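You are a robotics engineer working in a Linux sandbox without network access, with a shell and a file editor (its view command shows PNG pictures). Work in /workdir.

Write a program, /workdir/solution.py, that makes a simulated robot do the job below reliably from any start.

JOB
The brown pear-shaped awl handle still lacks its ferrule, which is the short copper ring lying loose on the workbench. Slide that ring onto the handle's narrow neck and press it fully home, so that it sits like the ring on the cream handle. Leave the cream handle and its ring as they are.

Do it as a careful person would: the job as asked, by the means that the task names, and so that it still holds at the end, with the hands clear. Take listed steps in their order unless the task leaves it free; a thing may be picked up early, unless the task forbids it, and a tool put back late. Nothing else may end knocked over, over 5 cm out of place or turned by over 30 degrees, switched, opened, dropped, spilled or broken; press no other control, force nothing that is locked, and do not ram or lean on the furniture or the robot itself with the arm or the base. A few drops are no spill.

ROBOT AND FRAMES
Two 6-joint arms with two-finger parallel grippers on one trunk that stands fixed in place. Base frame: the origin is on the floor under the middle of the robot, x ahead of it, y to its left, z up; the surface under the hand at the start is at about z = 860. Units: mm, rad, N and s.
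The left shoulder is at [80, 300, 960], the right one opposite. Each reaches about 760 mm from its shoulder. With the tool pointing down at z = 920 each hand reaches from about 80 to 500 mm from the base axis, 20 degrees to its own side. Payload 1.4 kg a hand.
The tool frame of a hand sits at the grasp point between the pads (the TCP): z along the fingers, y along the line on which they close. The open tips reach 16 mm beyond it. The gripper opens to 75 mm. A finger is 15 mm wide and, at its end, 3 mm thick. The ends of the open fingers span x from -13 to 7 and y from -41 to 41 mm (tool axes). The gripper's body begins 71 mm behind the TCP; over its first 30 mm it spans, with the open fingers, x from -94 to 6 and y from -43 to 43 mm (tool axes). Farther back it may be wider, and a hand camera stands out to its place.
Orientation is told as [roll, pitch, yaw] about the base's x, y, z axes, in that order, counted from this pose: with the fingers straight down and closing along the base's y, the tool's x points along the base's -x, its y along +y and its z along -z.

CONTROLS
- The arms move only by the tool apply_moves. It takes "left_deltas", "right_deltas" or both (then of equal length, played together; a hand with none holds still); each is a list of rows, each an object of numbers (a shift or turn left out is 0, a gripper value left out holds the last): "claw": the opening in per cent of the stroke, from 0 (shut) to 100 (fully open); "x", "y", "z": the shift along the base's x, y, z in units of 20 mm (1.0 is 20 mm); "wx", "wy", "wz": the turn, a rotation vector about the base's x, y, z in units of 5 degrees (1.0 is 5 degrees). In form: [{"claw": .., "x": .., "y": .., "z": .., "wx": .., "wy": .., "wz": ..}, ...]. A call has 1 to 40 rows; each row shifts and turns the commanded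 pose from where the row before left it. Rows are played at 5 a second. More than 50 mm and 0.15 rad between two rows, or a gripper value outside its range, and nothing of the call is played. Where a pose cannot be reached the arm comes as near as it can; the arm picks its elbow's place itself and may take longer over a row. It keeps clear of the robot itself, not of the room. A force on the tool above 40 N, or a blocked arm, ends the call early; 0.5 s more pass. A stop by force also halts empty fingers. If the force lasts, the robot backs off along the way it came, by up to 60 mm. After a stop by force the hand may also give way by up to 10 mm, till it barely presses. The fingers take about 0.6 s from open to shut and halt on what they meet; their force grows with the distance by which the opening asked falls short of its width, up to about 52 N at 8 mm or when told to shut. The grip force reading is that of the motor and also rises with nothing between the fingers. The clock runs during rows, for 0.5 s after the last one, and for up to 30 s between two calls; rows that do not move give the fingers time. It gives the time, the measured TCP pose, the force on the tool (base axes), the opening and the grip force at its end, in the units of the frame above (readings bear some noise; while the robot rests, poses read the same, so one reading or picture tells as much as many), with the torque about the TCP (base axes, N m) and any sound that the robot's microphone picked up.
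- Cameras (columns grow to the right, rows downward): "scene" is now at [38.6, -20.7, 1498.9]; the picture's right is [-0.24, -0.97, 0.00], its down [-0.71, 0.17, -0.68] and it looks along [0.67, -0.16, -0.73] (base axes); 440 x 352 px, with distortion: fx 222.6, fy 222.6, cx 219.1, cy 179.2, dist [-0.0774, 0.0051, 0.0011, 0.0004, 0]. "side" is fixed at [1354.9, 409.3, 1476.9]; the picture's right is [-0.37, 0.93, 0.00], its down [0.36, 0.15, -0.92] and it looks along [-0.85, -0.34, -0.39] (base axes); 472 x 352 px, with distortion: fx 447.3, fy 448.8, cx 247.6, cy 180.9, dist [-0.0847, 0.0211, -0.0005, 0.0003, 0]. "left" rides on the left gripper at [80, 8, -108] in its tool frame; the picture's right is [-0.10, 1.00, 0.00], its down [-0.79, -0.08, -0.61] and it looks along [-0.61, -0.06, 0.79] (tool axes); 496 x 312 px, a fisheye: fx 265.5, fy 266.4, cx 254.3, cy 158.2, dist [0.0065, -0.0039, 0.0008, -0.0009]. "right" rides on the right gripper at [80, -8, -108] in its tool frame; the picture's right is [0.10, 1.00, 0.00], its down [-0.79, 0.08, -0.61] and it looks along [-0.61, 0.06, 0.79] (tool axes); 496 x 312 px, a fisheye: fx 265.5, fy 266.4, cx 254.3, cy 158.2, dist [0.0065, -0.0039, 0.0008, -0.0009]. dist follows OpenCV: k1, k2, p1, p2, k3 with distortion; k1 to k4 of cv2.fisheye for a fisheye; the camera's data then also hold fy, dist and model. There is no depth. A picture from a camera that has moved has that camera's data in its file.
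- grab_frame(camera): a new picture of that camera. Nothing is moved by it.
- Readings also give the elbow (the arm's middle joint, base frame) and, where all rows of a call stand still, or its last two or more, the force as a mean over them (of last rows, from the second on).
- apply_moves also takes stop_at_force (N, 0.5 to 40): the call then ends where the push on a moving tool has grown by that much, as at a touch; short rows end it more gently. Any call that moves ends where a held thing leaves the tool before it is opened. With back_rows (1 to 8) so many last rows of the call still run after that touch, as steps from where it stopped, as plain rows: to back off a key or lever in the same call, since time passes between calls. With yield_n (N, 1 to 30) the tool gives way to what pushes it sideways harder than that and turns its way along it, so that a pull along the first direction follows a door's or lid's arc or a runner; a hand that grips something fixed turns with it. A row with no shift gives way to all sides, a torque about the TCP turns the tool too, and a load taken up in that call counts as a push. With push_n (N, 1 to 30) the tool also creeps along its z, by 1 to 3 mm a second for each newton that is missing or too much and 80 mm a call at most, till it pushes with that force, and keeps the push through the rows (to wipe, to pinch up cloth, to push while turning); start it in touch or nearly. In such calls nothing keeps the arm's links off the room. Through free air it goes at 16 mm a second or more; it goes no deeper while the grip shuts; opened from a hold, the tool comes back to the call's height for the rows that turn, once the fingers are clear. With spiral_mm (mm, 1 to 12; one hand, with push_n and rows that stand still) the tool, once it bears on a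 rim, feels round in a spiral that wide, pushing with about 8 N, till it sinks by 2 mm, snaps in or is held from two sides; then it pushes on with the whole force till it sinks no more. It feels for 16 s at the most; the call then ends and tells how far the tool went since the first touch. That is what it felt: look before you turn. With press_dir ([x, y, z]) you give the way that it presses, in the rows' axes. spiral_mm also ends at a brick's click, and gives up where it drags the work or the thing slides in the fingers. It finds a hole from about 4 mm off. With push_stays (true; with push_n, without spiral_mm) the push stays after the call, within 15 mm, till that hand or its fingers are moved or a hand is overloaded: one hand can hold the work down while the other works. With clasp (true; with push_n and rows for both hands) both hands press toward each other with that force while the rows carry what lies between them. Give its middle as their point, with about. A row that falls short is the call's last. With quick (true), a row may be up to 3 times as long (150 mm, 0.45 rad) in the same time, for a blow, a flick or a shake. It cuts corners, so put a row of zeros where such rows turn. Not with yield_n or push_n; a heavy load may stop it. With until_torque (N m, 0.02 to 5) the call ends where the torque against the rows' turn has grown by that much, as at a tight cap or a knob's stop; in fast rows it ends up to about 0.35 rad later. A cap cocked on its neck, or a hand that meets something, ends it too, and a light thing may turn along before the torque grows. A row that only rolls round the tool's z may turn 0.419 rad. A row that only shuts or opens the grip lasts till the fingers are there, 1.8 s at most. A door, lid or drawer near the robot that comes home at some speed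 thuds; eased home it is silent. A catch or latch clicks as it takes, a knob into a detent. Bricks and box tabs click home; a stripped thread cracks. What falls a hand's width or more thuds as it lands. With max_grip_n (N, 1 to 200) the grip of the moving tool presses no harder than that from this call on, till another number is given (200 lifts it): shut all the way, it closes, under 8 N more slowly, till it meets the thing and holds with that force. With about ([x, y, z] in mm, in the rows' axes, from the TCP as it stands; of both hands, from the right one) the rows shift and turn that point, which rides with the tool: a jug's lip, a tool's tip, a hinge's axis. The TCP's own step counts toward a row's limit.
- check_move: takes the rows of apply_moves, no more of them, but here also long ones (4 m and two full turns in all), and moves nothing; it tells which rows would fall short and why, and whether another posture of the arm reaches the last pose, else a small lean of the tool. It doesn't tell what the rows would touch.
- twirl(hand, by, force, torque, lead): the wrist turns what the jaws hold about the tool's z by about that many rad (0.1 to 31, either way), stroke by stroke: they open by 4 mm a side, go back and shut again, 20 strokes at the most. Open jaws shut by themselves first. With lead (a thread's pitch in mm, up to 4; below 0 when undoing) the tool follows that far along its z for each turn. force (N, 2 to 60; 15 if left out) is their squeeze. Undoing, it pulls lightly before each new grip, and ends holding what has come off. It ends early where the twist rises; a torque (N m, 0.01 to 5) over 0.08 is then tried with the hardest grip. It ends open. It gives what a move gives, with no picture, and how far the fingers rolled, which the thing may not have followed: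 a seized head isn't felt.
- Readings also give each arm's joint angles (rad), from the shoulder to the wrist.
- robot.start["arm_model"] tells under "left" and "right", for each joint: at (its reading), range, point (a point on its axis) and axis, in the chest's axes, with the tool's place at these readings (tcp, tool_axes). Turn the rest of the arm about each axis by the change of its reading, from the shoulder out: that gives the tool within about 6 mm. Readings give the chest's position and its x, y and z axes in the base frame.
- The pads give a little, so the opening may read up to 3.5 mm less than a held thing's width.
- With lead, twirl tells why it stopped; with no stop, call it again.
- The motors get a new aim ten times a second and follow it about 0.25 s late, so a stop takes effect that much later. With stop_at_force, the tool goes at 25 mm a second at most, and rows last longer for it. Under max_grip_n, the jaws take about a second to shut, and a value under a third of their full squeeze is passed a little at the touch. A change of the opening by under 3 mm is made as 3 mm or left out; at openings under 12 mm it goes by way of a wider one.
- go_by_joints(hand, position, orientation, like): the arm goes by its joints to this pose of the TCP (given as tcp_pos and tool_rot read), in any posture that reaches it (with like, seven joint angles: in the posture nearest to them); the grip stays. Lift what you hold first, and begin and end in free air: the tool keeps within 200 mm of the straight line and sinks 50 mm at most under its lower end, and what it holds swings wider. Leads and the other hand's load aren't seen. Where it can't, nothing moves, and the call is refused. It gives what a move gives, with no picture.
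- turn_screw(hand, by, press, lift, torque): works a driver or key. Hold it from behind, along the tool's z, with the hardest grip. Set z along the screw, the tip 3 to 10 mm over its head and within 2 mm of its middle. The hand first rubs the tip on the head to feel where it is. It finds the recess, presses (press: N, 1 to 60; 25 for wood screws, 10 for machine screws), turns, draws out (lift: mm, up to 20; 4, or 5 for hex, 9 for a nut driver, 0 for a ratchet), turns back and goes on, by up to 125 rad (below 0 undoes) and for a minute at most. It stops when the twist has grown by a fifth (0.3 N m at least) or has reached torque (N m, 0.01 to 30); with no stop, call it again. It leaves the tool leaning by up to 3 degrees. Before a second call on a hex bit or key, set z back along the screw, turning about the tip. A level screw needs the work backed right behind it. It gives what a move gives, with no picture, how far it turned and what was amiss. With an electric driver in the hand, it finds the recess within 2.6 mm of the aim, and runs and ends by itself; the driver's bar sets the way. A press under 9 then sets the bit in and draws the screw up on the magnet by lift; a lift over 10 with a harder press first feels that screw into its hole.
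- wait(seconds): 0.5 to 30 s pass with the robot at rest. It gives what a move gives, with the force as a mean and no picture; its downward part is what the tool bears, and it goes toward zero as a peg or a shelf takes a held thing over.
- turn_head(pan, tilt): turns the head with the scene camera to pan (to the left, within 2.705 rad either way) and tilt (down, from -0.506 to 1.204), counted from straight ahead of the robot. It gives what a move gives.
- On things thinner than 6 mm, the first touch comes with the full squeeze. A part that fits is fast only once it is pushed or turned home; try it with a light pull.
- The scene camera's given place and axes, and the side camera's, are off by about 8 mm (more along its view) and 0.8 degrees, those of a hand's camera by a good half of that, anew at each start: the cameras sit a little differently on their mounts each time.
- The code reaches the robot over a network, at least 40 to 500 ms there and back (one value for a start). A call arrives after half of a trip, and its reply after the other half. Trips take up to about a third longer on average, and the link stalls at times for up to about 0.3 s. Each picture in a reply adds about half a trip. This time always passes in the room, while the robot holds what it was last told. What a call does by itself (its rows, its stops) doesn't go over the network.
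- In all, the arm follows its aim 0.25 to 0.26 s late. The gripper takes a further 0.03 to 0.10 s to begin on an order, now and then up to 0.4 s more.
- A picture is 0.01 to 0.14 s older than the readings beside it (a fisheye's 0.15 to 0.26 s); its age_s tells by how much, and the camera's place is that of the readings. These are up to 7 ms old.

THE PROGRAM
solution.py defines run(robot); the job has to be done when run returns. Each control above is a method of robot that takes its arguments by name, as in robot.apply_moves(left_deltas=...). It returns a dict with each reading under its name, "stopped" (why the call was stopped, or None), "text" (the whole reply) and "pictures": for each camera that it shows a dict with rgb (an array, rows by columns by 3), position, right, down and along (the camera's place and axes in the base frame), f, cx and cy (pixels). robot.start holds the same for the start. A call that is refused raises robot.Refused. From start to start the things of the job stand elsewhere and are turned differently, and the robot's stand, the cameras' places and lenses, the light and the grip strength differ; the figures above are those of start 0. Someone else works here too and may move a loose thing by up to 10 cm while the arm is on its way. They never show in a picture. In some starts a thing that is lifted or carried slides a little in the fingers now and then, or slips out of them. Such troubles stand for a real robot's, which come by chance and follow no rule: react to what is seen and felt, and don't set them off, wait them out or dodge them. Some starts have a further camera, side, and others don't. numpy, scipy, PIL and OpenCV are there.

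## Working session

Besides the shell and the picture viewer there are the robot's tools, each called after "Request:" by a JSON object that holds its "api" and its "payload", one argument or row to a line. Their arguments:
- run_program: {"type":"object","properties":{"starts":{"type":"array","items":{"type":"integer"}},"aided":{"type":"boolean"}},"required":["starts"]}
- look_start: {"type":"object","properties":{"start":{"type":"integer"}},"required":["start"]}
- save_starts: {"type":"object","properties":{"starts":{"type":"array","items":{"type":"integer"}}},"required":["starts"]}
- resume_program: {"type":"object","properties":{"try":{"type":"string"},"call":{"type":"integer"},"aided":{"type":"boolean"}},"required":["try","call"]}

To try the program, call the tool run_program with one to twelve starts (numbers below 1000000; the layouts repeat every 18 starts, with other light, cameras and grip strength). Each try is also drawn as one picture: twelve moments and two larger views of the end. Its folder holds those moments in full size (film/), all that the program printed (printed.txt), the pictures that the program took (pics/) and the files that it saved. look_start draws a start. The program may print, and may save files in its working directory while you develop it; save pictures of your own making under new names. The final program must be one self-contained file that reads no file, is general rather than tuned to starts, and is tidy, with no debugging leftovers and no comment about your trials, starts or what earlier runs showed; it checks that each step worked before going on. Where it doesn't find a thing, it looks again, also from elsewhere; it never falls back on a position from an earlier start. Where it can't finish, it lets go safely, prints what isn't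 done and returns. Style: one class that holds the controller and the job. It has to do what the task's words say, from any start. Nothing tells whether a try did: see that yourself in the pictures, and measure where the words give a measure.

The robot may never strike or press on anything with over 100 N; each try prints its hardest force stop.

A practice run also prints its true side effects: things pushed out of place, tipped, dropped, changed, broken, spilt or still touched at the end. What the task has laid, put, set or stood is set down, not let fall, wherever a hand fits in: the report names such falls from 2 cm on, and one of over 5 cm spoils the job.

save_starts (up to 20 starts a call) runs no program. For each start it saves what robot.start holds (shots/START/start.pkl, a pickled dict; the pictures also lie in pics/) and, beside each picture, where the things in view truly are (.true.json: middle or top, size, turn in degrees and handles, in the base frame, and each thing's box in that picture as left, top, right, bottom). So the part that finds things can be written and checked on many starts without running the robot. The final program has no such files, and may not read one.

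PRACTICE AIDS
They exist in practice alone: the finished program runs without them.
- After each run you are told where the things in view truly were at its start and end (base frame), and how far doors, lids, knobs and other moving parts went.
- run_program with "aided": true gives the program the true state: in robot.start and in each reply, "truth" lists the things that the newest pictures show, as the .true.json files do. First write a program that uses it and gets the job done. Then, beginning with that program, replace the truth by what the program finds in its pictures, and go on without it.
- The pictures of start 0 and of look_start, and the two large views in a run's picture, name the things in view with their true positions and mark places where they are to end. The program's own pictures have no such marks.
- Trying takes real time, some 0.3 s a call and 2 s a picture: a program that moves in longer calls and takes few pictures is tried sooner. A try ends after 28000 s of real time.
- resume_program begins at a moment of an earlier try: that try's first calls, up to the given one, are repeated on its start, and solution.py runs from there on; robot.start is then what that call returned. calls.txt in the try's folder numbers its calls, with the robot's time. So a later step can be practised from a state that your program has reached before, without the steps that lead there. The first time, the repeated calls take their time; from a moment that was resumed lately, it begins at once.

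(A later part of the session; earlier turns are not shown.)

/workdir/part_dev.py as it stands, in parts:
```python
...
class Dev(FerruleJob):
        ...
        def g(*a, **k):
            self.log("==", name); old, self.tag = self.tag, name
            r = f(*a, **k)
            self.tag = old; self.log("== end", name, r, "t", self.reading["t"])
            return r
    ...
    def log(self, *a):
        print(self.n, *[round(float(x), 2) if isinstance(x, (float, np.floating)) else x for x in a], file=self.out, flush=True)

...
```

```bash
cd /workdir && awk '$1>=24 && $1<=100' runs/039_start301/log.txt | grep -v "handle?\|ring?" | cut -c1-160
```

```text
24 == end search (array([547.6, -56.8, 871. ]), 'left') t 37.4
24 == take_ring
25    mv left [ 103.9 -118.4  -85.3] err [ 0.4 -1.7 -2.1] [ 0.  0. -0.] r 520 z 996 w 37.9
26 ring [560.6 -69.  862.1] [ 1.  -1.4] 0.95 0.88 true [552. -57. 867.] 0
26 ring [498.8 -63.6 903.8] [ 1.3 -1.7] 0.86 0.04 true [552. -57. 867.] 0
26 ring [517.7 -22.8 883.5] [3.8 0.8] 0.68 0.03 true [552. -57. 867.] 0
26 miss [  95.3   -1.5 -109.6]
27    mv left [ 58.3  -0.9 -72.5] err [-1.   0.6 -0.1] [ 0.3 -0.   0.1] r 579 z 922 w 37.9
28 ring [569.9 -77.7 857.4] [-1.8 -0.1] 0.97 0.7 true [552. -57. 867.] 0
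28 gated 12.87 [560.3 -70.1 862.8]
28 miss [ 35.9  -2.  -38.4]
29    mv left [ 23.1  -1.6 -24.5] err [ 0.7 -0.6  1.2] [ 0.1 -0.2 -0.1] r 601 z 897 w 37.9
30 ring [574.6 -81.8 857.2] [-4.8  3.3] 0.98 0.68 true [552. -57. 867.] 0
30 gated 17.69 [560.9 -70.6 863.5]
30 miss [ 11.9   0.5 -15.1]
31    mv left [ 12.    0.8 -15.1] err [-1.   0.5  2.6] [-0.1 -0.2 -0. ] r 614 z 883 w 37.9
32 ring [575.5 -80.  857.7] [-2.6  1.2] 0.96 0.6 true [552. -57. 867.] 0
32 gated 17.62 [562.2 -69.2 863.3]
32 miss [ 1.3  1.3 -2.8]
33    mv left [ 1.4  1.3 -2.8] err [1.  0.5 1.5] [-0.  -0.   0.1] r 614 z 883 w 37.9
34 ring [575.2 -78.7 857.8] [-2.5  1.1] 0.96 0.66 true [552. -57. 867.] 0
34 gated 16.55 [562.9 -68.6 863.2]
34 miss [-1.   0.4 -1.6]
36    mv left [-0.5 -0.4 20. ] err [-0.  -0.6 -2.9]  r 615 z 905 w 14.6
36 == end take_ring True t 56.6
36 == end fetch_ring None t 56.6
36 == fetch_handle
37    mv left [-24.7 124.3   2.7] err [-1.   0.  -3.8] [-0.2  0.7 -0.3] r 603 z 904 w 14.6
37 == take_handle
38    mv right [123.7 188.1 -92.7] err [-3.   3.1  0.3] [0.  0.  0.5] r 555 z 987 w 74.9
39 handle [678.3 -39.6 865.5] [0.6 1.4] 0.25 true [675. -44. 900.] 0
39 miss [122.7   4.9 -64.2]
40    mv right [ 78.3   4.5 -41.7] err [ 0.1 -0.4  1.6] [-0.2 -0.2 -0.2] r 631 z 946 w 74.9
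41 handle [674.2 -42.4 867.2] [0.4 2.1] 0.24 true [675. -44. 900.] 0
41 miss [ 38.8   0.  -24.1]
42    mv right [ 24.1  -0.5 -16.7] err [-0.2 -0.6  0.3] [ 0.1 -0.1 -0.1] r 655 z 931 w 74.9
43 handle [674.9 -43.  866.9] [-0.5  1.2] 0.23 true [675. -44. 900.] 0
43 miss [14.6 -0.3 -8.5]
44    mv right [14.5 -0.5 -8.7] err [-0.6 -1.3  2.5] [ 0.  -0.4 -0.1] r 670 z 922 w 74.9
45 handle [675.6 -44.5 866.6] [-1.4  0.6] 0.2 true [675. -44. 900.] 0
45 miss [ 0.1 -0.4 -2.9]
46    mv right [ 0.1 -0.5 -2.8] err [ 0.5 -0.1  0.4] [-0. -0.  0.] r 669 z 922 w 74.9
47 handle [675.7 -45.  866.7] [-1.7  0.4] 0.2 true [675. -44. 900.] 0
47 miss [-1.1 -0.4 -0.3]
48 gripped 19.2
48 == end take_handle (array([675.7, -45. , 866.7]), array([-0.,  0.,  1.])) t 75.1
48 == carry_handle
49    mv right [ 0.  0. 10.] err [-0.8  0.6 -4.6] [-0.   0.5  0.1] r 670 z 933 w 19.2
50 handle [674.2 -44.9 872.3] [-1.5  1.1] 0.31 true [673. -44. 905.] 1
50 carried -56.49 19.2 [677.6 -42.  928.8] [673. -44. 905.] 1
51    mv right [-38.4  23.    4.6] err [ 0.1 -0.9 -4.4] [-0.1  0.5 -0.2] r 631 z 933 w 18.5
52 handle [631.3 -38.  868. ] [-2.2 -0.7] 0.25 true [630. -41. 900.] 2
52 carried -60.99 18.5 [633.7 -36.3 929. ] [630. -41. 900.] 2
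53    mv right [-0.1  0.9 -9. ] err [ 3.4 -0.5  7.8] [ 0.  -1.3  0.1] r 631 z 920 w 18.5
53 lowered -1.2 4.4
54    mv right [0. 0. 1.] err [ 0.1 -0.4  0.1]  r 634 z 928 w 18.5
56    mv right [-87.3   2.8  48.7] err [ 0.8  0.5 -0.3]  r 548 z 979 w 74.9
57 handle [637.6 -34.9 867. ] [-2.3 -0. ] 0.24 true [636. -38. 900.] 0
57 == end carry_handle False t 88.3
57 == take_handle
58    mv right [-17.7   3.1  23.4] err [ 0.8 -1.2 -1.6] [ 0. -0. -0.] r 531 z 1002 w 74.9
59 handle [644.4 -34.3 861.9] [2.8 2.3] 0.29 true [636. -38. 900.] 0
59 miss [121.1   2.1 -75.9]
60    mv right [ 75.7   1.2 -51.6] err [-1.1  0.   0.9] [ 0.  -0.1  0.1] r 607 z 949 w 74.9
61 handle [635.4 -35.3 865.1] [5.2 3. ] 0.25 true [636. -38. 900.] 0
61 miss [ 36.5   2.3 -26.5]
62    mv right [ 21.4   2.1 -19.5] err [-1.7  1.4  6.1] [ 0.2 -0.3  0.4] r 628 z 930 w 74.6
63 handle [638.7 -33.8 862.2] [6.4 3.8] 0.22 true [636. -38. 900.] 0
63 miss [ 20.8  -1.3 -17.1]
64    mv right [ 11.5  -1.5 -13.1] err [-0.1  4.2 13.3] [ 0.5 -1.2  1. ] r 637 z 923 w 74.9
65 handle [637.5 -38.7 865. ] [0.7 1.4] 0.23 true [636. -38. 900.] 0
65 miss [  4.4  -7.9 -16.2]
66    mv right [-32.4  -7.3  11.3] err [ 0.1 -1.9 -4.2] [-0.2  0.3 -0.2] r 605 z 948 w 74.9
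67 handle [636.9 -38.1 866.6] [3.6 1.5] 0.23 true [636. -38. 900.] 0
67 miss [ 36.4   2.1 -19.3]
68    mv right [ 23.4   2.  -12.7] err [-0.2  2.5  3.6] [ 0.2 -0.   0.6] r 628 z 931 w 74.9
69 handle [636.1 -38.  865.5] [2.9 1.3] 0.22 true [636. -38. 900.] 0
69 miss [ 11.7  -2.3 -13.1]
70    mv right [ 10.8  -2.4 -13.8] err [ 0.2 -3.6  0.5] [ 0.  -0.1  0. ] r 639 z 921 w 74.6
71 handle [635.6 -36.9 865.6] [-0.   1.4] 0.23 true [636. -38. 900.] 0
71 miss [-1.3  5.1 -0.4]
72    mv right [-1.4  5.1 -0.4] err [ 1.7 -5.8 -0. ] [-0.3 -0.3 -0.7] r 638 z 921 w 74.6
73 handle [635.5 -35.  866.6] [0.  1.4] 0.23 true [636. -38. 900.] 0
73 miss [-1.7  7.8  1.1]
74    mv right [-37.2   7.8  28.8] err [ 1.4  0.7 -3.6] [0.1 0.2 0.1] r 603 z 950 w 74.9
75 handle [637.3 -34.3 866.4] [-1.2  0.4] 0.24 true [636. -38. 900.] 0
75 miss [ 35.5  -0.9 -23.7]
76    mv right [ 23.   -1.2 -14.8] err [-0.7 -1.4  3.2] [-0.2  0.1 -0. ] r 627 z 931 w 74.9
77 handle [636.3 -38.1 866.2] [0.1 1.4] 0.21 true [636. -38. 900.] 0
77 miss [ 10.4  -1.4 -12.7]
78    mv right [ 10.2  -1.6 -12.9] err [ 0.2  5.9 11.3] [ 0.8 -0.7  1.6] r 636 z 922 w 74.9
79 handle [636.8 -40.  865.8] [-0.7  0.9] 0.22 true [636. -38. 900.] 0
79 miss [ -0.8  -7.6 -11.8]
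80    mv right [-36.4  -6.8  16. ] err [ 0.6 -0.9 -7.4] [-0.   0.5 -0.1] r 600 z 949 w 74.9
81 handle [637.9 -38.2 866.6] [0.5 1.5] 0.22 true [636. -38. 900.] 0
81 miss [ 36.9   1.9 -19. ]
82    mv right [ 25.1   1.8 -10.5] err [-0.2  3.1  0.4] [-0.   0.5  0.5] r 626 z 931 w 74.9
83 handle [638.6 -35.2 862.5] [6.1 3.6] 0.22 true [636. -38. 900.] 0
83 miss [ 16.4  -0.7 -12.8]
84    mv right [ 15.8  -1.  -13.6] err [ 0.4  7.3 11.9] [ 0.9 -1.   2.2] r 642 z 918 w 74.9
85 handle [637.4 -39.5 865.4] [-0.4  1. ] 0.22 true [636. -38. 900.] 0
85 miss [ -3.9 -10.6  -9.3]
86    mv right [-43.9  -1.   33.1] err [ 1.1 -1.4 -7.9]  r 598 z 963 w 74.9
86 == end take_handle None t 124.8
86 == search
87    mv right [-13.8   0.   34.5] err [ 0.8  0.6 -6.5]  r 585 z 990 w 74.9
88    mv right [-187.   -15.5   96.5] err [-2.  -1.4 -2.7] [-0.3  0.  -0.2] r 400 z 1080 w 74.9
89 == end search (array([647.8, -27.7, 857.2]), 'right') t 129.4
89 == take_handle
90    mv right [144.6  20.4 -91.4] err [-1.1  1.7 -1.6] [-0.1  0.4  0.3] r 543 z 985 w 74.9
91 handle [638.6 -33.7 865.2] [0.4 1.4] 0.24 true [636. -38. 900.] 0
91 miss [ 99.9  -0.8 -61.5]
92    mv right [ 63.8  -1.9 -39.6] err [ 0.4 -0.4 -2.4] [0.1 0.3 0.1] r 605 z 944 w 74.9
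93 handle [635.6 -36.8 867. ] [-0.5  1.3] 0.22 true [636. -38. 900.] 0
93 miss [ 30.3  -1.  -19. ]
94    mv right [ 19.5  -1.3 -12.1] err [ 0.4 -1.2  1.6] [ 0.  0. -0.] r 625 z 930 w 74.9
95 handle [636.6 -38.  866.1] [-0.9  0.8] 0.21 true [636. -38. 900.] 0
95 miss [10.4 -0.4 -9.7]
96    mv right [10.3 -0.6 -9.7] err [-0.2  2.5  8.3] [ 0.6 -0.6  0.7] r 636 z 922 w 74.9
97 handle [636.9 -39.1 865.8] [-0.8  0.8] 0.22 true [636. -38. 900.] 0
97 miss [-0.2 -3.4 -8.7]
98    mv right [-0.2 -3.6 -8.6] err [0.9 3.7 7.9] [ 0.7 -0.9  1. ] r 636 z 921 w 74.9
99 handle [636.8 -39.4 865.6] [-1.5  0.5] 0.22 true [636. -38. 900.] 0
99 miss [-1.6 -3.8 -8.2]
100    mv right [-1.5 -4.  -8.1] err [1.6 3.8 7.6] [ 0.6 -0.9  1. ] r 635 z 921 w 74.9
```

```bash
cd /workdir && awk '$1>=408 && $1<=560' runs/039_start301/log.txt | grep "righting\|righted\|dragged\|farther\|deeper\|eased\|pushed" | cut -c1-130; awk '$1>=408 && $1<=460' runs/039_start301/log.txt | grep "held\|handle" | cut -c1-110
```

```text
417 righting [-0.1 -1.  -1.9]
421 dragged [ 4.5  0.4 -1. ] true [-21.4   0.5   8. ] [499. -21. 900.] 0 6
422 eased [5.1 0.3 0.2] true [-21.4   0.5   8. ] [499. -21. 900.] 0 6
423 pushed [ 1.5 -0.1 -5.2] true [-21.4   0.5   8. ] [499. -21. 900.] 0 6
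425 righted [ 1.3  0.2 -5.6] 8 4 true [-12.8   0.6   1. ] [499. -21. 900.] 0 5
427 deeper [ 3.2  0.2 -5.4] true [-12.8   0.6   0. ] [500. -21. 900.] 1 1
427 farther 12.89
438 dragged [ 6.3  0.2 -0.4] true [-11.4   0.3   3. ] [499. -21. 900.] 0 8
439 eased [6.5 0.5 0.5] true [-11.4   0.3   3. ] [499. -21. 900.] 0 8
440 pushed [ 6.   0.4 -1.2] true [-11.4   0.3   3. ] [499. -21. 900.] 0 8
442 righted [ 5.5  0.3 -2. ] 9 6 true [-0.6  0.8  0. ] [498. -20. 900.] 2 4
442 farther 13.0
449 dragged [ 2.9 -0.  -0.7] true [-10.8  -0.5   4. ] [499. -21. 900.] 0 6
450 eased [2.7 0.8 0.8] true [-10.8  -0.5   4. ] [499. -21. 900.] 0 6
451 pushed [ 2.6  1.4 -1.5] true [-10.8  -0.5   4. ] [499. -21. 900.] 0 6
453 righted [ 2.8 -0.5 -0.6] 7 3 true [-1.4  0.2  1. ] [499. -21. 900.] 0 5
453 farther 13.0
460 dragged [ 4.9  0.4 -0.6] true [-10.    0.1   5. ] [499. -21. 900.] 0 9
461 eased [ 5.2 -0.3  0.7] true [-10.    0.1   5. ] [499. -21. 900.] 0 9
462 pushed [ 3.7 -2.  -2.3] true [-10.    0.1   5. ] [499. -21. 900.] 0 9
464 righted [ 4.4  0.  -1. ] 10 4 true [0. 0. 1.] [499. -20. 900.] 1 4
464 farther 13.0
471 dragged [5.6 0.6 0.4] true [-9.2  0.7  6. ] [499. -21. 900.] 0 6
472 eased [7.  1.9 3.1] true [-9.2  0.7  6. ] [499. -21. 900.] 0 6
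473 pushed [ 5.8  2.1 -0.8] true [-9.2  0.7  6. ] [499. -21. 900.] 0 6
475 righted [ 6.   0.6 -1.4] 6 5 true [ 0.6 -0.8  0. ] [498. -20. 900.] 2 6
475 farther 13.0
482 dragged [ 8.8 -1.3 -0.3] true [-11.6  -1.1   4. ] [499. -21. 900.] 0 5
483 eased [ 8.8 -1.3  0.9] true [-11.6  -1.1   4. ] [499. -21. 900.] 0 5
484 pushed [ 8.7 -2.  -1.2] true [-11.6  -1.1   4. ] [499. -21. 900.] 0 5
486 righted [ 8.3 -1.  -1.6] 8 8 true [ 1.4 -0.2 -1. ] [498. -18. 901.] 4 7
486 farther 13.0
493 dragged [ 4.1  0.7 -0.5] true [-10.2  -1.3   7. ] [499. -20. 900.] 0 4
494 eased [5.  1.2 1.3] true [-10.2  -1.3   7. ] [499. -20. 900.] 0 4
495 pushed [ 4.4  0.9 -1.4] true [-10.2  -1.3   7. ] [499. -20. 900.] 0 4
497 righted [ 4.9  0.1 -0.6] 8 4 true [ 0.6 -0.8  1. ] [499. -20. 900.] 0 7
497 farther 13.0
504 dragged [ 6.6 -0.4  0.5] true [-10.    0.1   5. ] [499. -20. 900.] 0 5
505 eased [ 6.7 -0.3  1.5] true [-10.    0.1   5. ] [499. -20. 900.] 0 5
506 pushed [ 7.8 -0.7  0.4] true [-10.    0.1   5. ] [499. -20. 900.] 0 5
508 righted [ 6.7 -0.2 -1.7] 9 6 true [ 0.8  0.6 -1. ] [498. -19. 901.] 3 7
508 farther 13.0
515 dragged [2.6 0.4 0.1] true [-10.    0.1   7. ] [499. -20. 900.] 0 4
516 eased [3.4 0.4 1.8] true [-10.    0.1   7. ] [499. -20. 900.] 0 4
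517 pushed [ 4.2 -0.7 -0.5] true [-10.    0.1   7. ] [499. -20. 900.] 0 4
519 righted [ 4.6  0.3 -0.6] 7 3 true [-1.4  0.2  1. ] [500. -21. 900.] 0 7
519 farther 13.0
526 dragged [ 3.6 -0.4 -0.9] true [-10.8  -0.5   5. ] [499. -20. 900.] 0 6
527 eased [ 4.4 -0.1  2. ] true [-10.8  -0.5   5. ] [499. -20. 900.] 0 6
528 pushed [ 2.7  0.2 -1.9] true [-10.8  -0.5   5. ] [499. -20. 900.] 0 6
530 righted [ 3.8 -0.3 -0.6] 10 4 true [-0.8 -0.6  1. ] [500. -20. 900.] 0 7
530 farther 13.0
537 dragged [ 4.6 -0.4 -0.3] true [-9.4 -0.7  7. ] [499. -20. 900.] 0 3
538 eased [ 4.6 -0.9  1.1] true [-9.4 -0.7  7. ] [499. -20. 900.] 0 3
539 pushed [ 2.6 -0.4 -1.2] true [-9.4 -0.7  7. ] [499. -20. 900.] 0 3
541 righted [ 3.5 -0.4 -0.4] 6 5 true [-1.6 -1.2  1. ] [500. -20. 900.] 0 7
541 farther 13.0
550 dragged [ 7.8 -0.3  1. ] true [-9.4 -0.7  6. ] [500. -20. 900.] 0 4
552 eased [7.3 0.9 1.3] true [-9.4 -0.7  6. ] [500. -20. 900.] 0 4
553 pushed [ 7.2  1.  -0.9] true [-9.4 -0.7  6. ] [500. -20. 900.] 0 4
555 righted [ 5.1  0.1 -8.5] 8 8 true [-0.8 -0.6 -6. ] [497. -18. 900.] 2 9
557 deeper [  2.9   0.2 -11.3] true [ -2.2  -0.4 -10. ] [495. -17. 901.] 4 4
408 == end fetch_handle None t 550.3
411 held [ 8.7 -0.  22. ] 39.93 0.95
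411 handle [497.5 -24.6 872.4] [-0.8  0.9] 0.3 true [499. -21. 900.] 0
413 held [ 7.5 -0.1 21.9] 35.22 0.95
413 handle [498.5 -25.9 870. ] [-1.3  1.1] 0.32 true [499. -21. 900.] 0
415 held [ 7.3  0.  21.9] 34.35 0.96
415 handle [499.8 -24.4 869. ] [-1.1  1. ] 0.32 true [499. -21. 900.] 0
417 held [ 8.3 -0.2 21.9] 38.54 0.95
417 handle [500.3 -23.5 870.7] [-1.1  0.9] 0.32 true [499. -21. 900.] 0
419 held [ 8.3 -0.2 21.9] 38.91 0.95
419 handle [500.3 -23.9 869.1] [-1.1  0.8] 0.31 true [499. -21. 900.] 0
425 held [ 8.   0.2 22. ] 36.53 0.96
425 handle [498.5 -25.9 867.8] [-1.2  1.3] 0.31 true [499. -21. 900.] 0
427 held [ 7.8  0.1 21.9] 36.52 0.95
427 handle [499.1 -26.1 868.8] [-1.7  1.6] 0.31 true [500. -21. 900.] 1
430 held [ 8.2 -0.4 21.8] 38.68 0.95
430 handle [501.4 -24.  870.6] [-1.   0.9] 0.31 true [499. -21. 900.] 0
432 held [ 8.4 -0.3 21.8] 39.65 0.95
432 handle [500.3 -23.9 869. ] [-1.1  1. ] 0.29 true [499. -21. 900.] 0
434 held [ 8.2 -0.4 21.8] 38.87 0.95
434 handle [500.4 -23.9 869.9] [-1.1  0.8] 0.32 true [499. -21. 900.] 0
436 held [ 8.1 -0.3 21.8] 38.49 0.96
436 handle [500.3 -24.2 870.2] [-1.1  0.9] 0.33 true [499. -21. 900.] 0
442 held [ 8.1  0.2 22. ] 36.92 0.96
442 handle [498.8 -26.  868.1] [-3.4  2.6] 0.32 true [498. -20. 900.] 2
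445 held [ 8.1 -0.2 21.8] 38.33 0.96
445 handle [500.3 -25.  870.1] [-1.2  0.7] 0.31 true [499. -21. 900.] 0
447 held [ 8.1 -0.4 21.8] 38.42 0.95
447 handle [499.8 -25.1 869.2] [-1.3  0.7] 0.31 true [499. -21. 900.] 0
453 held [ 7.9  0.3 22. ] 36.2 0.96
453 handle [499.1 -26.5 867.7] [-1.8  1.5] 0.32 true [499. -21. 900.] 0
456 held [ 8.1 -0.2 21.9] 38.19 0.95
456 handle [500.8 -25.1 870.2] [-1.   0.9] 0.29 true [499. -21. 900.] 0
458 held [ 8.4 -0.3 21.8] 39.71 0.95
458 handle [500.9 -23.3 870. ] [-1.1  0.8] 0.31 true [499. -21. 900.] 0
```

```bash
cd /workdir && awk '$1>=68 && $1<=111' runs/039_start300/log.txt | grep -v "held" | cut -c1-150
```

```text
68 handle [ 491.9 -195.   861.9] [ 0.8 -0.6] 0.37 true [ 494. -195.  900.] 0
68 righting [-0.   0.9 -0.1]
69    mv right [ 5.6  0.5 -8.7] err [-0.3 -0.5 -0.8] [ 0.   0.3 -0.1] r 433 z 965 w 14.9
70 handle [ 491.6 -195.2  861.7] [ 1.  -0.5] 0.36 true [ 494. -195.  900.] 0
70 at [-5.  -0.5  4.2] true [-9.2  0.2  6. ] [ 494. -195.  900.] 0 10
71    mv right [ 0.   0.1 -6.6] err [-1.1  0.2  2. ] [ 0.1 -0.1  0. ] r 433 z 958 w 14.9
72    mv right [ 9.6 -0.1 -1.1] err [0.  0.  0.5] [-0.1 -0.2 -0.1] r 442 z 959 w 14.9
72 dragged [ 4.1 -0.5 -0.7] true [-9.2  0.2  6. ] [ 494. -195.  900.] 0 10
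73 eased [ 4.4 -0.7  1.4] true [-9.2  0.2  6. ] [ 494. -195.  900.] 0 10
74 pushed [ 3.5 -0.7 -0.7] true [-9.2  0.2  6. ] [ 494. -195.  900.] 0 10
75    mv right [ 0.7  1.6 -1.8] err [2.5 0.4 1.6] [ 0.  -0.6  0.1] r 442 z 957 w 14.9
76 handle [ 491.3 -193.5  861.9] [-0.2 -0.6] 0.34 true [ 494. -195.  900.] 1
76 righted [ 4.2 -0.8 -2.2] 8 4 true [0.2 1.  0. ] [ 494. -195.  900.] 1 1
76 farther 7.52
77    mv right [ 0.2 -0.1 10.2] err [ 0.5 -0.4  0.7]  r 444 z 969 w 14.9
78    mv right [-15.   -0.8  -0.7] err [-0.6 -1.1  0.9] [ 0.1 -0.1 -0.2] r 430 z 969 w 14.9
79 handle [ 491.6 -195.1  862.3] [ 0.9 -0.4] 0.36 true [ 494. -195.  900.] 0
80    mv right [ 8.5  1.6 -6.8] err [-0.4 -0.  -0.2] [-0.   0.3  0. ] r 438 z 963 w 14.9
81 handle [ 491.4 -193.2  861.5] [ 0.9 -0.4] 0.36 true [ 494. -195.  900.] 0
81 at [-5.5 -1.9  5.1] true [-4.4 -1.   5. ] [ 494. -195.  900.] 0 11
82    mv right [ 0.7  1.9 -0.3] err [0.1 0.1 2.2] [ 0.  -0.2 -0.1] r 438 z 963 w 14.9
83 handle [ 492.  -193.4  862.2] [ 0.8 -0.4] 0.35 true [ 494. -195.  900.] 0
83 at [-4.9  0.4  6.5] true [-3.9  0.9  6. ] [ 494. -195.  900.] 0 12
84    mv right [ 0.2  0.1 -8.7] err [ 3.2 -0.6  2.1] [-0.  -0.7 -0.1] r 438 z 956 w 14.9
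85    mv right [ 7.3  0.7 -1.3] err [ 0.5 -0.4  1. ] [-0.1 -0.1 -0.1] r 449 z 957 w 14.9
85 dragged [ 6.6 -0.1 -0.2] true [-3.9  0.9  6. ] [ 494. -195.  900.] 0 12
86 eased [ 6.6 -0.8  0.4] true [-3.9  0.9  6. ] [ 494. -195.  900.] 0 12
87 pushed [ 6.3 -1.4 -1. ] true [-3.9  0.9  6. ] [ 494. -195.  900.] 0 12
88    mv right [-1.8  2.2 -1.3] err [ 2.1 -0.5  3. ] [-0.2 -0.7  0.1] r 447 z 956 w 14.9
89 handle [ 491.1 -192.6  863. ] [3.5 0. ] 0.36 true [ 497. -194.  901.] 4
89 righted [-0.1 -0.4 -0.5] 9 6 true [ 2.2  0.5 -1. ] [ 497. -194.  901.] 4 1
89 farther 10.01
90    mv right [ 0.1 -0.1  8.5] err [ 0.4 -1.3  1. ]  r 450 z 967 w 14.9
91    mv right [-14.8   0.9  -0.9] err [-0.4  0.3  1.2] [ 0.2 -0.1 -0.1] r 435 z 968 w 14.9
92 handle [ 492.4 -193.5  861.9] [ 0.9 -0.5] 0.36 true [ 494. -195.  900.] 0
93    mv right [ 7.  -0.7 -6.3] err [-0.7 -0.6 -1. ] [-0.1  0.1 -0.1] r 442 z 962 w 14.9
94 handle [ 492.5 -195.   861.7] [ 0.9 -0.5] 0.36 true [ 494. -195.  900.] 0
94 at [-5.   0.7  4.1] true [-0.5  2.2  3. ] [ 494. -195.  900.] 0 10
95    mv right [ 0.3  0.1 -6.3] err [ 6.4 -0.6  5. ] [-0.  -1.8 -0.1] r 441 z 955 w 14.9
96    mv right [ 1.1  0.6 -4.1] err [4.2 0.7 4.7] [ 0.  -1.3  0.1] r 449 z 956 w 14.9
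96 dragged [7.5 1.4 3.8] true [-0.5  2.2  3. ] [ 494. -195.  900.] 0 10
97 eased [7.7 1.  5. ] true [-0.5  2.2  3. ] [ 494. -195.  900.] 0 10
98 pushed [8.2 0.7 4.2] true [-0.5  2.2  3. ] [ 494. -195.  900.] 0 10
99    mv right [-4.   0.2 -6.5] err [ 2.6 -0.5  5.4] [ 0.  -0.8  0.1] r 450 z 954 w 14.9
100 handle [ 492.9 -194.6  862.6] [ 3.8 -0.2] 0.36 true [ 498. -194.  901.] 5
100 righted [-0.9  0.8  2.4] 7 3 true [4.6 2.  0. ] [ 498. -194.  901.] 5 1
100 farther 7.61
101    mv right [ 0.1 -0.   5.6] err [-1.1  0.5 -2.7]  r 452 z 965 w 14.9
102    mv right [-13.   -1.    3.6] err [-0.1 -0.4  1.4] [ 0.1 -0.1 -0. ] r 438 z 966 w 14.9
103 handle [ 493.1 -195.1  862. ] [ 0.9 -0.5] 0.35 true [ 495. -195.  900.] 0
104    mv right [ 0.7  0.2 -5.1] err [-0.7  0.4  0.8] [ 0. -0. -0.] r 439 z 963 w 14.8
105 handle [ 492.7 -194.4  862.1] [ 0.9 -0.3] 0.36 true [ 495. -195.  900.] 0
105 at [-5.3 -0.6  5.1] true [-3.9  0.9  5. ] [ 495. -195.  900.] 0 13
106    mv right [ 0.5  0.  -7.4] err [ 2.1 -0.3  1.3] [ 0.1 -0.6  0. ] r 439 z 956 w 14.8
107    mv right [ 6.4  0.3 -0.5] err [2.  0.3 0.4] [-0.1 -0.3  0. ] r 447 z 957 w 14.8
107 dragged [ 6.1 -0.4 -0.8] true [-3.9  0.9  5. ] [ 495. -195.  900.] 0 13
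108 eased [ 6.6 -0.9  0.2] true [-3.9  0.9  5. ] [ 495. -195.  900.] 0 13
109 pushed [ 6.4 -1.3 -1. ] true [-3.9  0.9  5. ] [ 495. -195.  900.] 0 13
110    mv right [-1.5  2.1 -1. ] err [ 3.3 -0.3  3. ] [-0.2 -1.1 -0. ] r 448 z 956 w 14.8
111 handle [ 492.6 -192.4  863.2] [ 3.8 -0.2] 0.36 true [ 499. -194.  901.] 5
111 righted [-0.  -0.4 -0.5] 10 4 true [ 2.2  0.5 -1. ] [ 499. -194.  901.] 5 1
111 farther 10.09
```

```bash
cd /workdir && cat > t_first.py <<'EOF'
import sys,glob,re,numpy as np
np.set_printoptions(suppress=True,precision=1)
rows=[]
for pat in sys.argv[1:]:
  for f in sorted(glob.glob(f'runs/{pat}*/log.txt')):
    L=open(f).read().split('\n')
    def arrs(l): return [np.array(a.split(),float) for a in re.findall(r'\[([-\d\. e+]+)\]',l)]
    at=None;first=None;hooks=[];g=[];w=None;r=None
    for i,l in enumerate(L):
        t=l.split()
        if len(t)<2: continue
        if t[1]=='at' and 'true' in l: at=arrs(l)
        if t[1]=='dragged' and first is None and at: first=at[1]-at[0]
        if t[1]=='righted': hooks.append(int(arrs(l)[0][2]))
        if t[1]=='gated' and not hooks: g.append(round(float(t[2])))
        if '== end take_ring True' in l and w is None: w=L[i-1].split()[-1]; r=L[i-1].split()[-5]; hand=L[i-1].split()[2]
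    if first is not None:
        rows.append(first);print(f[5:18],hand,r,w,first,hooks,g)
rows=np.array(rows);print(rows.mean(0),rows.std(0))
EOF
python3 t_first.py 03[0-2] 03[4-9]
```

```text
030_start100/ right 527 15.2 [-1.1  0.3  0.7] [-10] []
030_start101/ right 547 15.4 [ 0.7 -0.6 -2.2] [-9] []
030_start102/ right 431 15.0 [-8.1  0.6  2.8] [-3, -8] []
030_start103/ right 549 15.3 [-0.8 -0.5 -1.4] [-11] []
030_start104/ right 547 15.3 [-0.8 -0.2 -1. ] [-8] []
030_start105/ right 547 15.3 [-0.8 -0.3 -1.5] [1, -8] []
030_start106/ right 588 15.2 [ 0.9 -1.2 -1.3] [-11] []
030_start107/ right 583 15.1 [ 2.  -0.1 -1.4] [-10] []
030_start108/ right 490 14.8 [ 0.1  0.2 -0.3] [-10] []
030_start109/ right 548 15.4 [ 1.6  0.  -2.7] [-10] []
030_start110/ right 563 15.3 [ 0.4 -0.1 -2.7] [-10] []
030_start111/ right 612 15.1 [-0.8  0.5  0. ] [-1, -11] []
031_start112/ right 462 15.0 [ 1.8  0.2 -0.6] [-8] []
031_start113/ right 581 15.2 [ 0.  -0.1 -1.8] [-9] [-7, -9]
031_start114/ right 541 15.2 [ 0.  -0.1 -1.9] [1, -10] []
031_start115/ right 443 15.2 [-1.3 -1.1  0.2] [-11] []
031_start116/ right 545 15.3 [ 2.2 -0.3 -2.5] [-9] [-6, -6]
031_start117/ right 594 15.5 [ 0.3 -0.1 -1.8] [-10] []
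032_start117/ right 589 15.3 [ 1.3 -0.1 -2. ] [-9] []
032_start126/ right 489 14.8 [-3.1  0.2  0.8] [-1, -9] []
034_start205/ right 436 15.3 [-0.9 -0.8  0.5] [-10] []
035_start205/ right 436 15.3 [-0.7 -0.3  0.8] [-10] []
036_start205/ right 440 15.3 [-3.3 -0.4  0.8] [-1, -9] []
036_start223/ right 442 15.5 [-1.4  1.5  0.1] [-11] []
036_start241/ right 439 15.4 [ 2.5 -0.1 -1.9] [-10] []
036_start259/ right 444 15.4 [-0.6 -0.2 -0.2] [-10] []
036_start277/ right 442 15.4 [-0.6 -0.6  0.9] [1, -10] []
036_start295/ right 442 15.3 [-1.1 -0.1  0.6] [-10] []
037_start205/ right 441 15.5 [-2.9 -0.2  0.4] [-10] []
037_start223/ right 442 15.2 [-1.7 -0.3  0.4] [-11] []
037_start241/ right 440 15.4 [ 0.7 -0.1 -1.8] [-10] []
037_start259/ right 440 15.4 [ 0.7 -0.3  0.5] [-10] []
038_start300/ right 428 14.9 [-2.7  1.1  1.5] [-1, -8] [18]
038_start301/ right 546 15.4 [ 2.1  0.2 -2.6] [2, -10] [13, 5, 8, 7]
038_start302/ right 550 15.4 [-1.   0.  -1.2] [-8] []
038_start303/ right 548 15.4 [-0.9  0.  -1.6] [0, -8] []
038_start304/ right 589 15.3 [ 3.4  0.7 -2.4] [2, -9] [-5]
038_start305/ right 581 15.4 [-1.1 -0.1 -1.1] [-10] []
038_start306/ right 492 14.7 [-3.  -0.1  1.7] [-1, -11] []
038_start307/ right 548 15.2 [-0.4  0.3 -2.2] [-8] []
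038_start308/ right 563 15.2 [ 1.9  0.5 -2. ] [-9] []
039_start300/ right 430 15.0 [-4.2  0.7  1.8] [-2, 0, 2, 0, 2, 0, -9] [10]
039_start301/ left 615 14.6 [-15.5   0.2   4. ] [-5, -2, 0, -1, -1, -1, 0, -1, 0, 0, 0, -8] [13, 18, 18, 17]
039_start306/ right 489 14.7 [-3.1  1.   1.1] [-11] []
[-0.9 -0.  -0.5] [3.  0.5 1.6]
```

```bash
cd /workdir && for f in runs/03[0-8]*/log.txt; do grep -H " righted\| dragged" $f | sed 's/runs.//; s/.log.txt//' | awk '/dragged/{d=$0} /righted/{print d; print $0}' | grep -B1 "righted \[ *[-0-9.]* *[-0-9.]* *\(-[0-3]\|[0-9]\)\.[0-9 ]*\]" | cut -c1-120; done
```

```text
030_start102:184 dragged [ 4.6 -0.4 -2.4] true [-12.4  -0.1   5. ] [ 500. -192.  900.] 0 9
030_start102:188 righted [ 0.6 -0.  -3. ] 8 4 true [-4.9  1.2  0. ] [ 500. -192.  900.] 0 2
030_start105:65 dragged [4.9 0.  1.6] true [-4.5  0.   5. ] [511. -74. 900.] 0 9
030_start105:69 righted [ 3.5 -0.1  1.2] 8 4 true [ 4.5 -0.   0. ] [511. -74. 900.] 0 3
030_start111:75 dragged [ 4.6 -0.5  1.1] true [-5.4  0.   6. ] [558. -97. 900.] 0 7
030_start111:79 righted [ 7.   0.  -1.2] 8 4 true [ 5.4 -0.   0. ] [558. -96. 900.] 0 4
031_start114:90 dragged [6.8 0.4 1.8] true [-4.5 -0.   2. ] [517. -72. 900.] 0 9
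031_start114:94 righted [-1.2 -0.4  1.3] 8 4 true [0.4 0.9 0. ] [518. -72. 900.] 0 3
032_start126:65 dragged [ 3.1 -0.1 -1.6] true [-9.2  0.9  3. ] [ 545. -143.  900.] 0 9
032_start126:69 righted [ 0.6  0.2 -1.1] 8 4 true [0. 0. 0.] [ 545. -143.  900.] 1 2
036_start205:36 dragged [ 3.9  1.5 -0.8] true [-7.2  0.8  4. ] [470.  42. 900.] 0 8
036_start205:40 righted [ 1.5  0.5 -1.1] 8 4 true [0. 0. 0.] [470.  42. 900.] 0 3
036_start277:34 dragged [ 4.  -1.   1.2] true [-4.9 -1.1  5. ] [470.  42. 900.] 0 9
036_start277:38 righted [-1.6 -0.4  1.2] 8 4 true [1.4 0.1 0. ] [471.  43. 900.] 2 2
038_start300:72 dragged [ 4.4  0.7 -0.9] true [-8.   0.9  5. ] [ 495. -194.  900.] 0 9
038_start300:76 righted [ 4.6  0.2 -1.6] 8 4 true [2.2 0.5 0. ] [ 494. -194.  900.] 1 1
038_start301:119 dragged [6.7 1.4 4. ] true [-1.8  0.9  3. ] [516. -69. 900.] 0 9
038_start301:123 righted [3.5 1.1 2.1] 8 4 true [6.7 2.2 0. ] [517. -69. 900.] 0 2
038_start303:70 dragged [ 5.3 -0.5  1.2] true [-6.3 -1.3  3. ] [509. -76. 900.] 0 8
038_start303:74 righted [ 3.1 -0.5  0.7] 8 4 true [4.5 0.  0. ] [508. -76. 900.] 1 3
038_start304:71 dragged [6.5 0.2 4.6] true [0.5 0.9 3. ] [512. -57. 900.] 0 8
038_start304:75 righted [4.1 0.4 2.2] 8 4 true [9. 2. 0.] [513. -57. 900.] 0 2
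038_start306:67 dragged [ 2.9  0.3 -0.9] true [-6.3 -0.   8. ] [ 540. -143.  900.] 0 10
038_start306:74 righted [ 1.4  0.  -1.3] 8 4 true [-1.   0.3  0. ] [ 540. -143.  900.] 0 1
```

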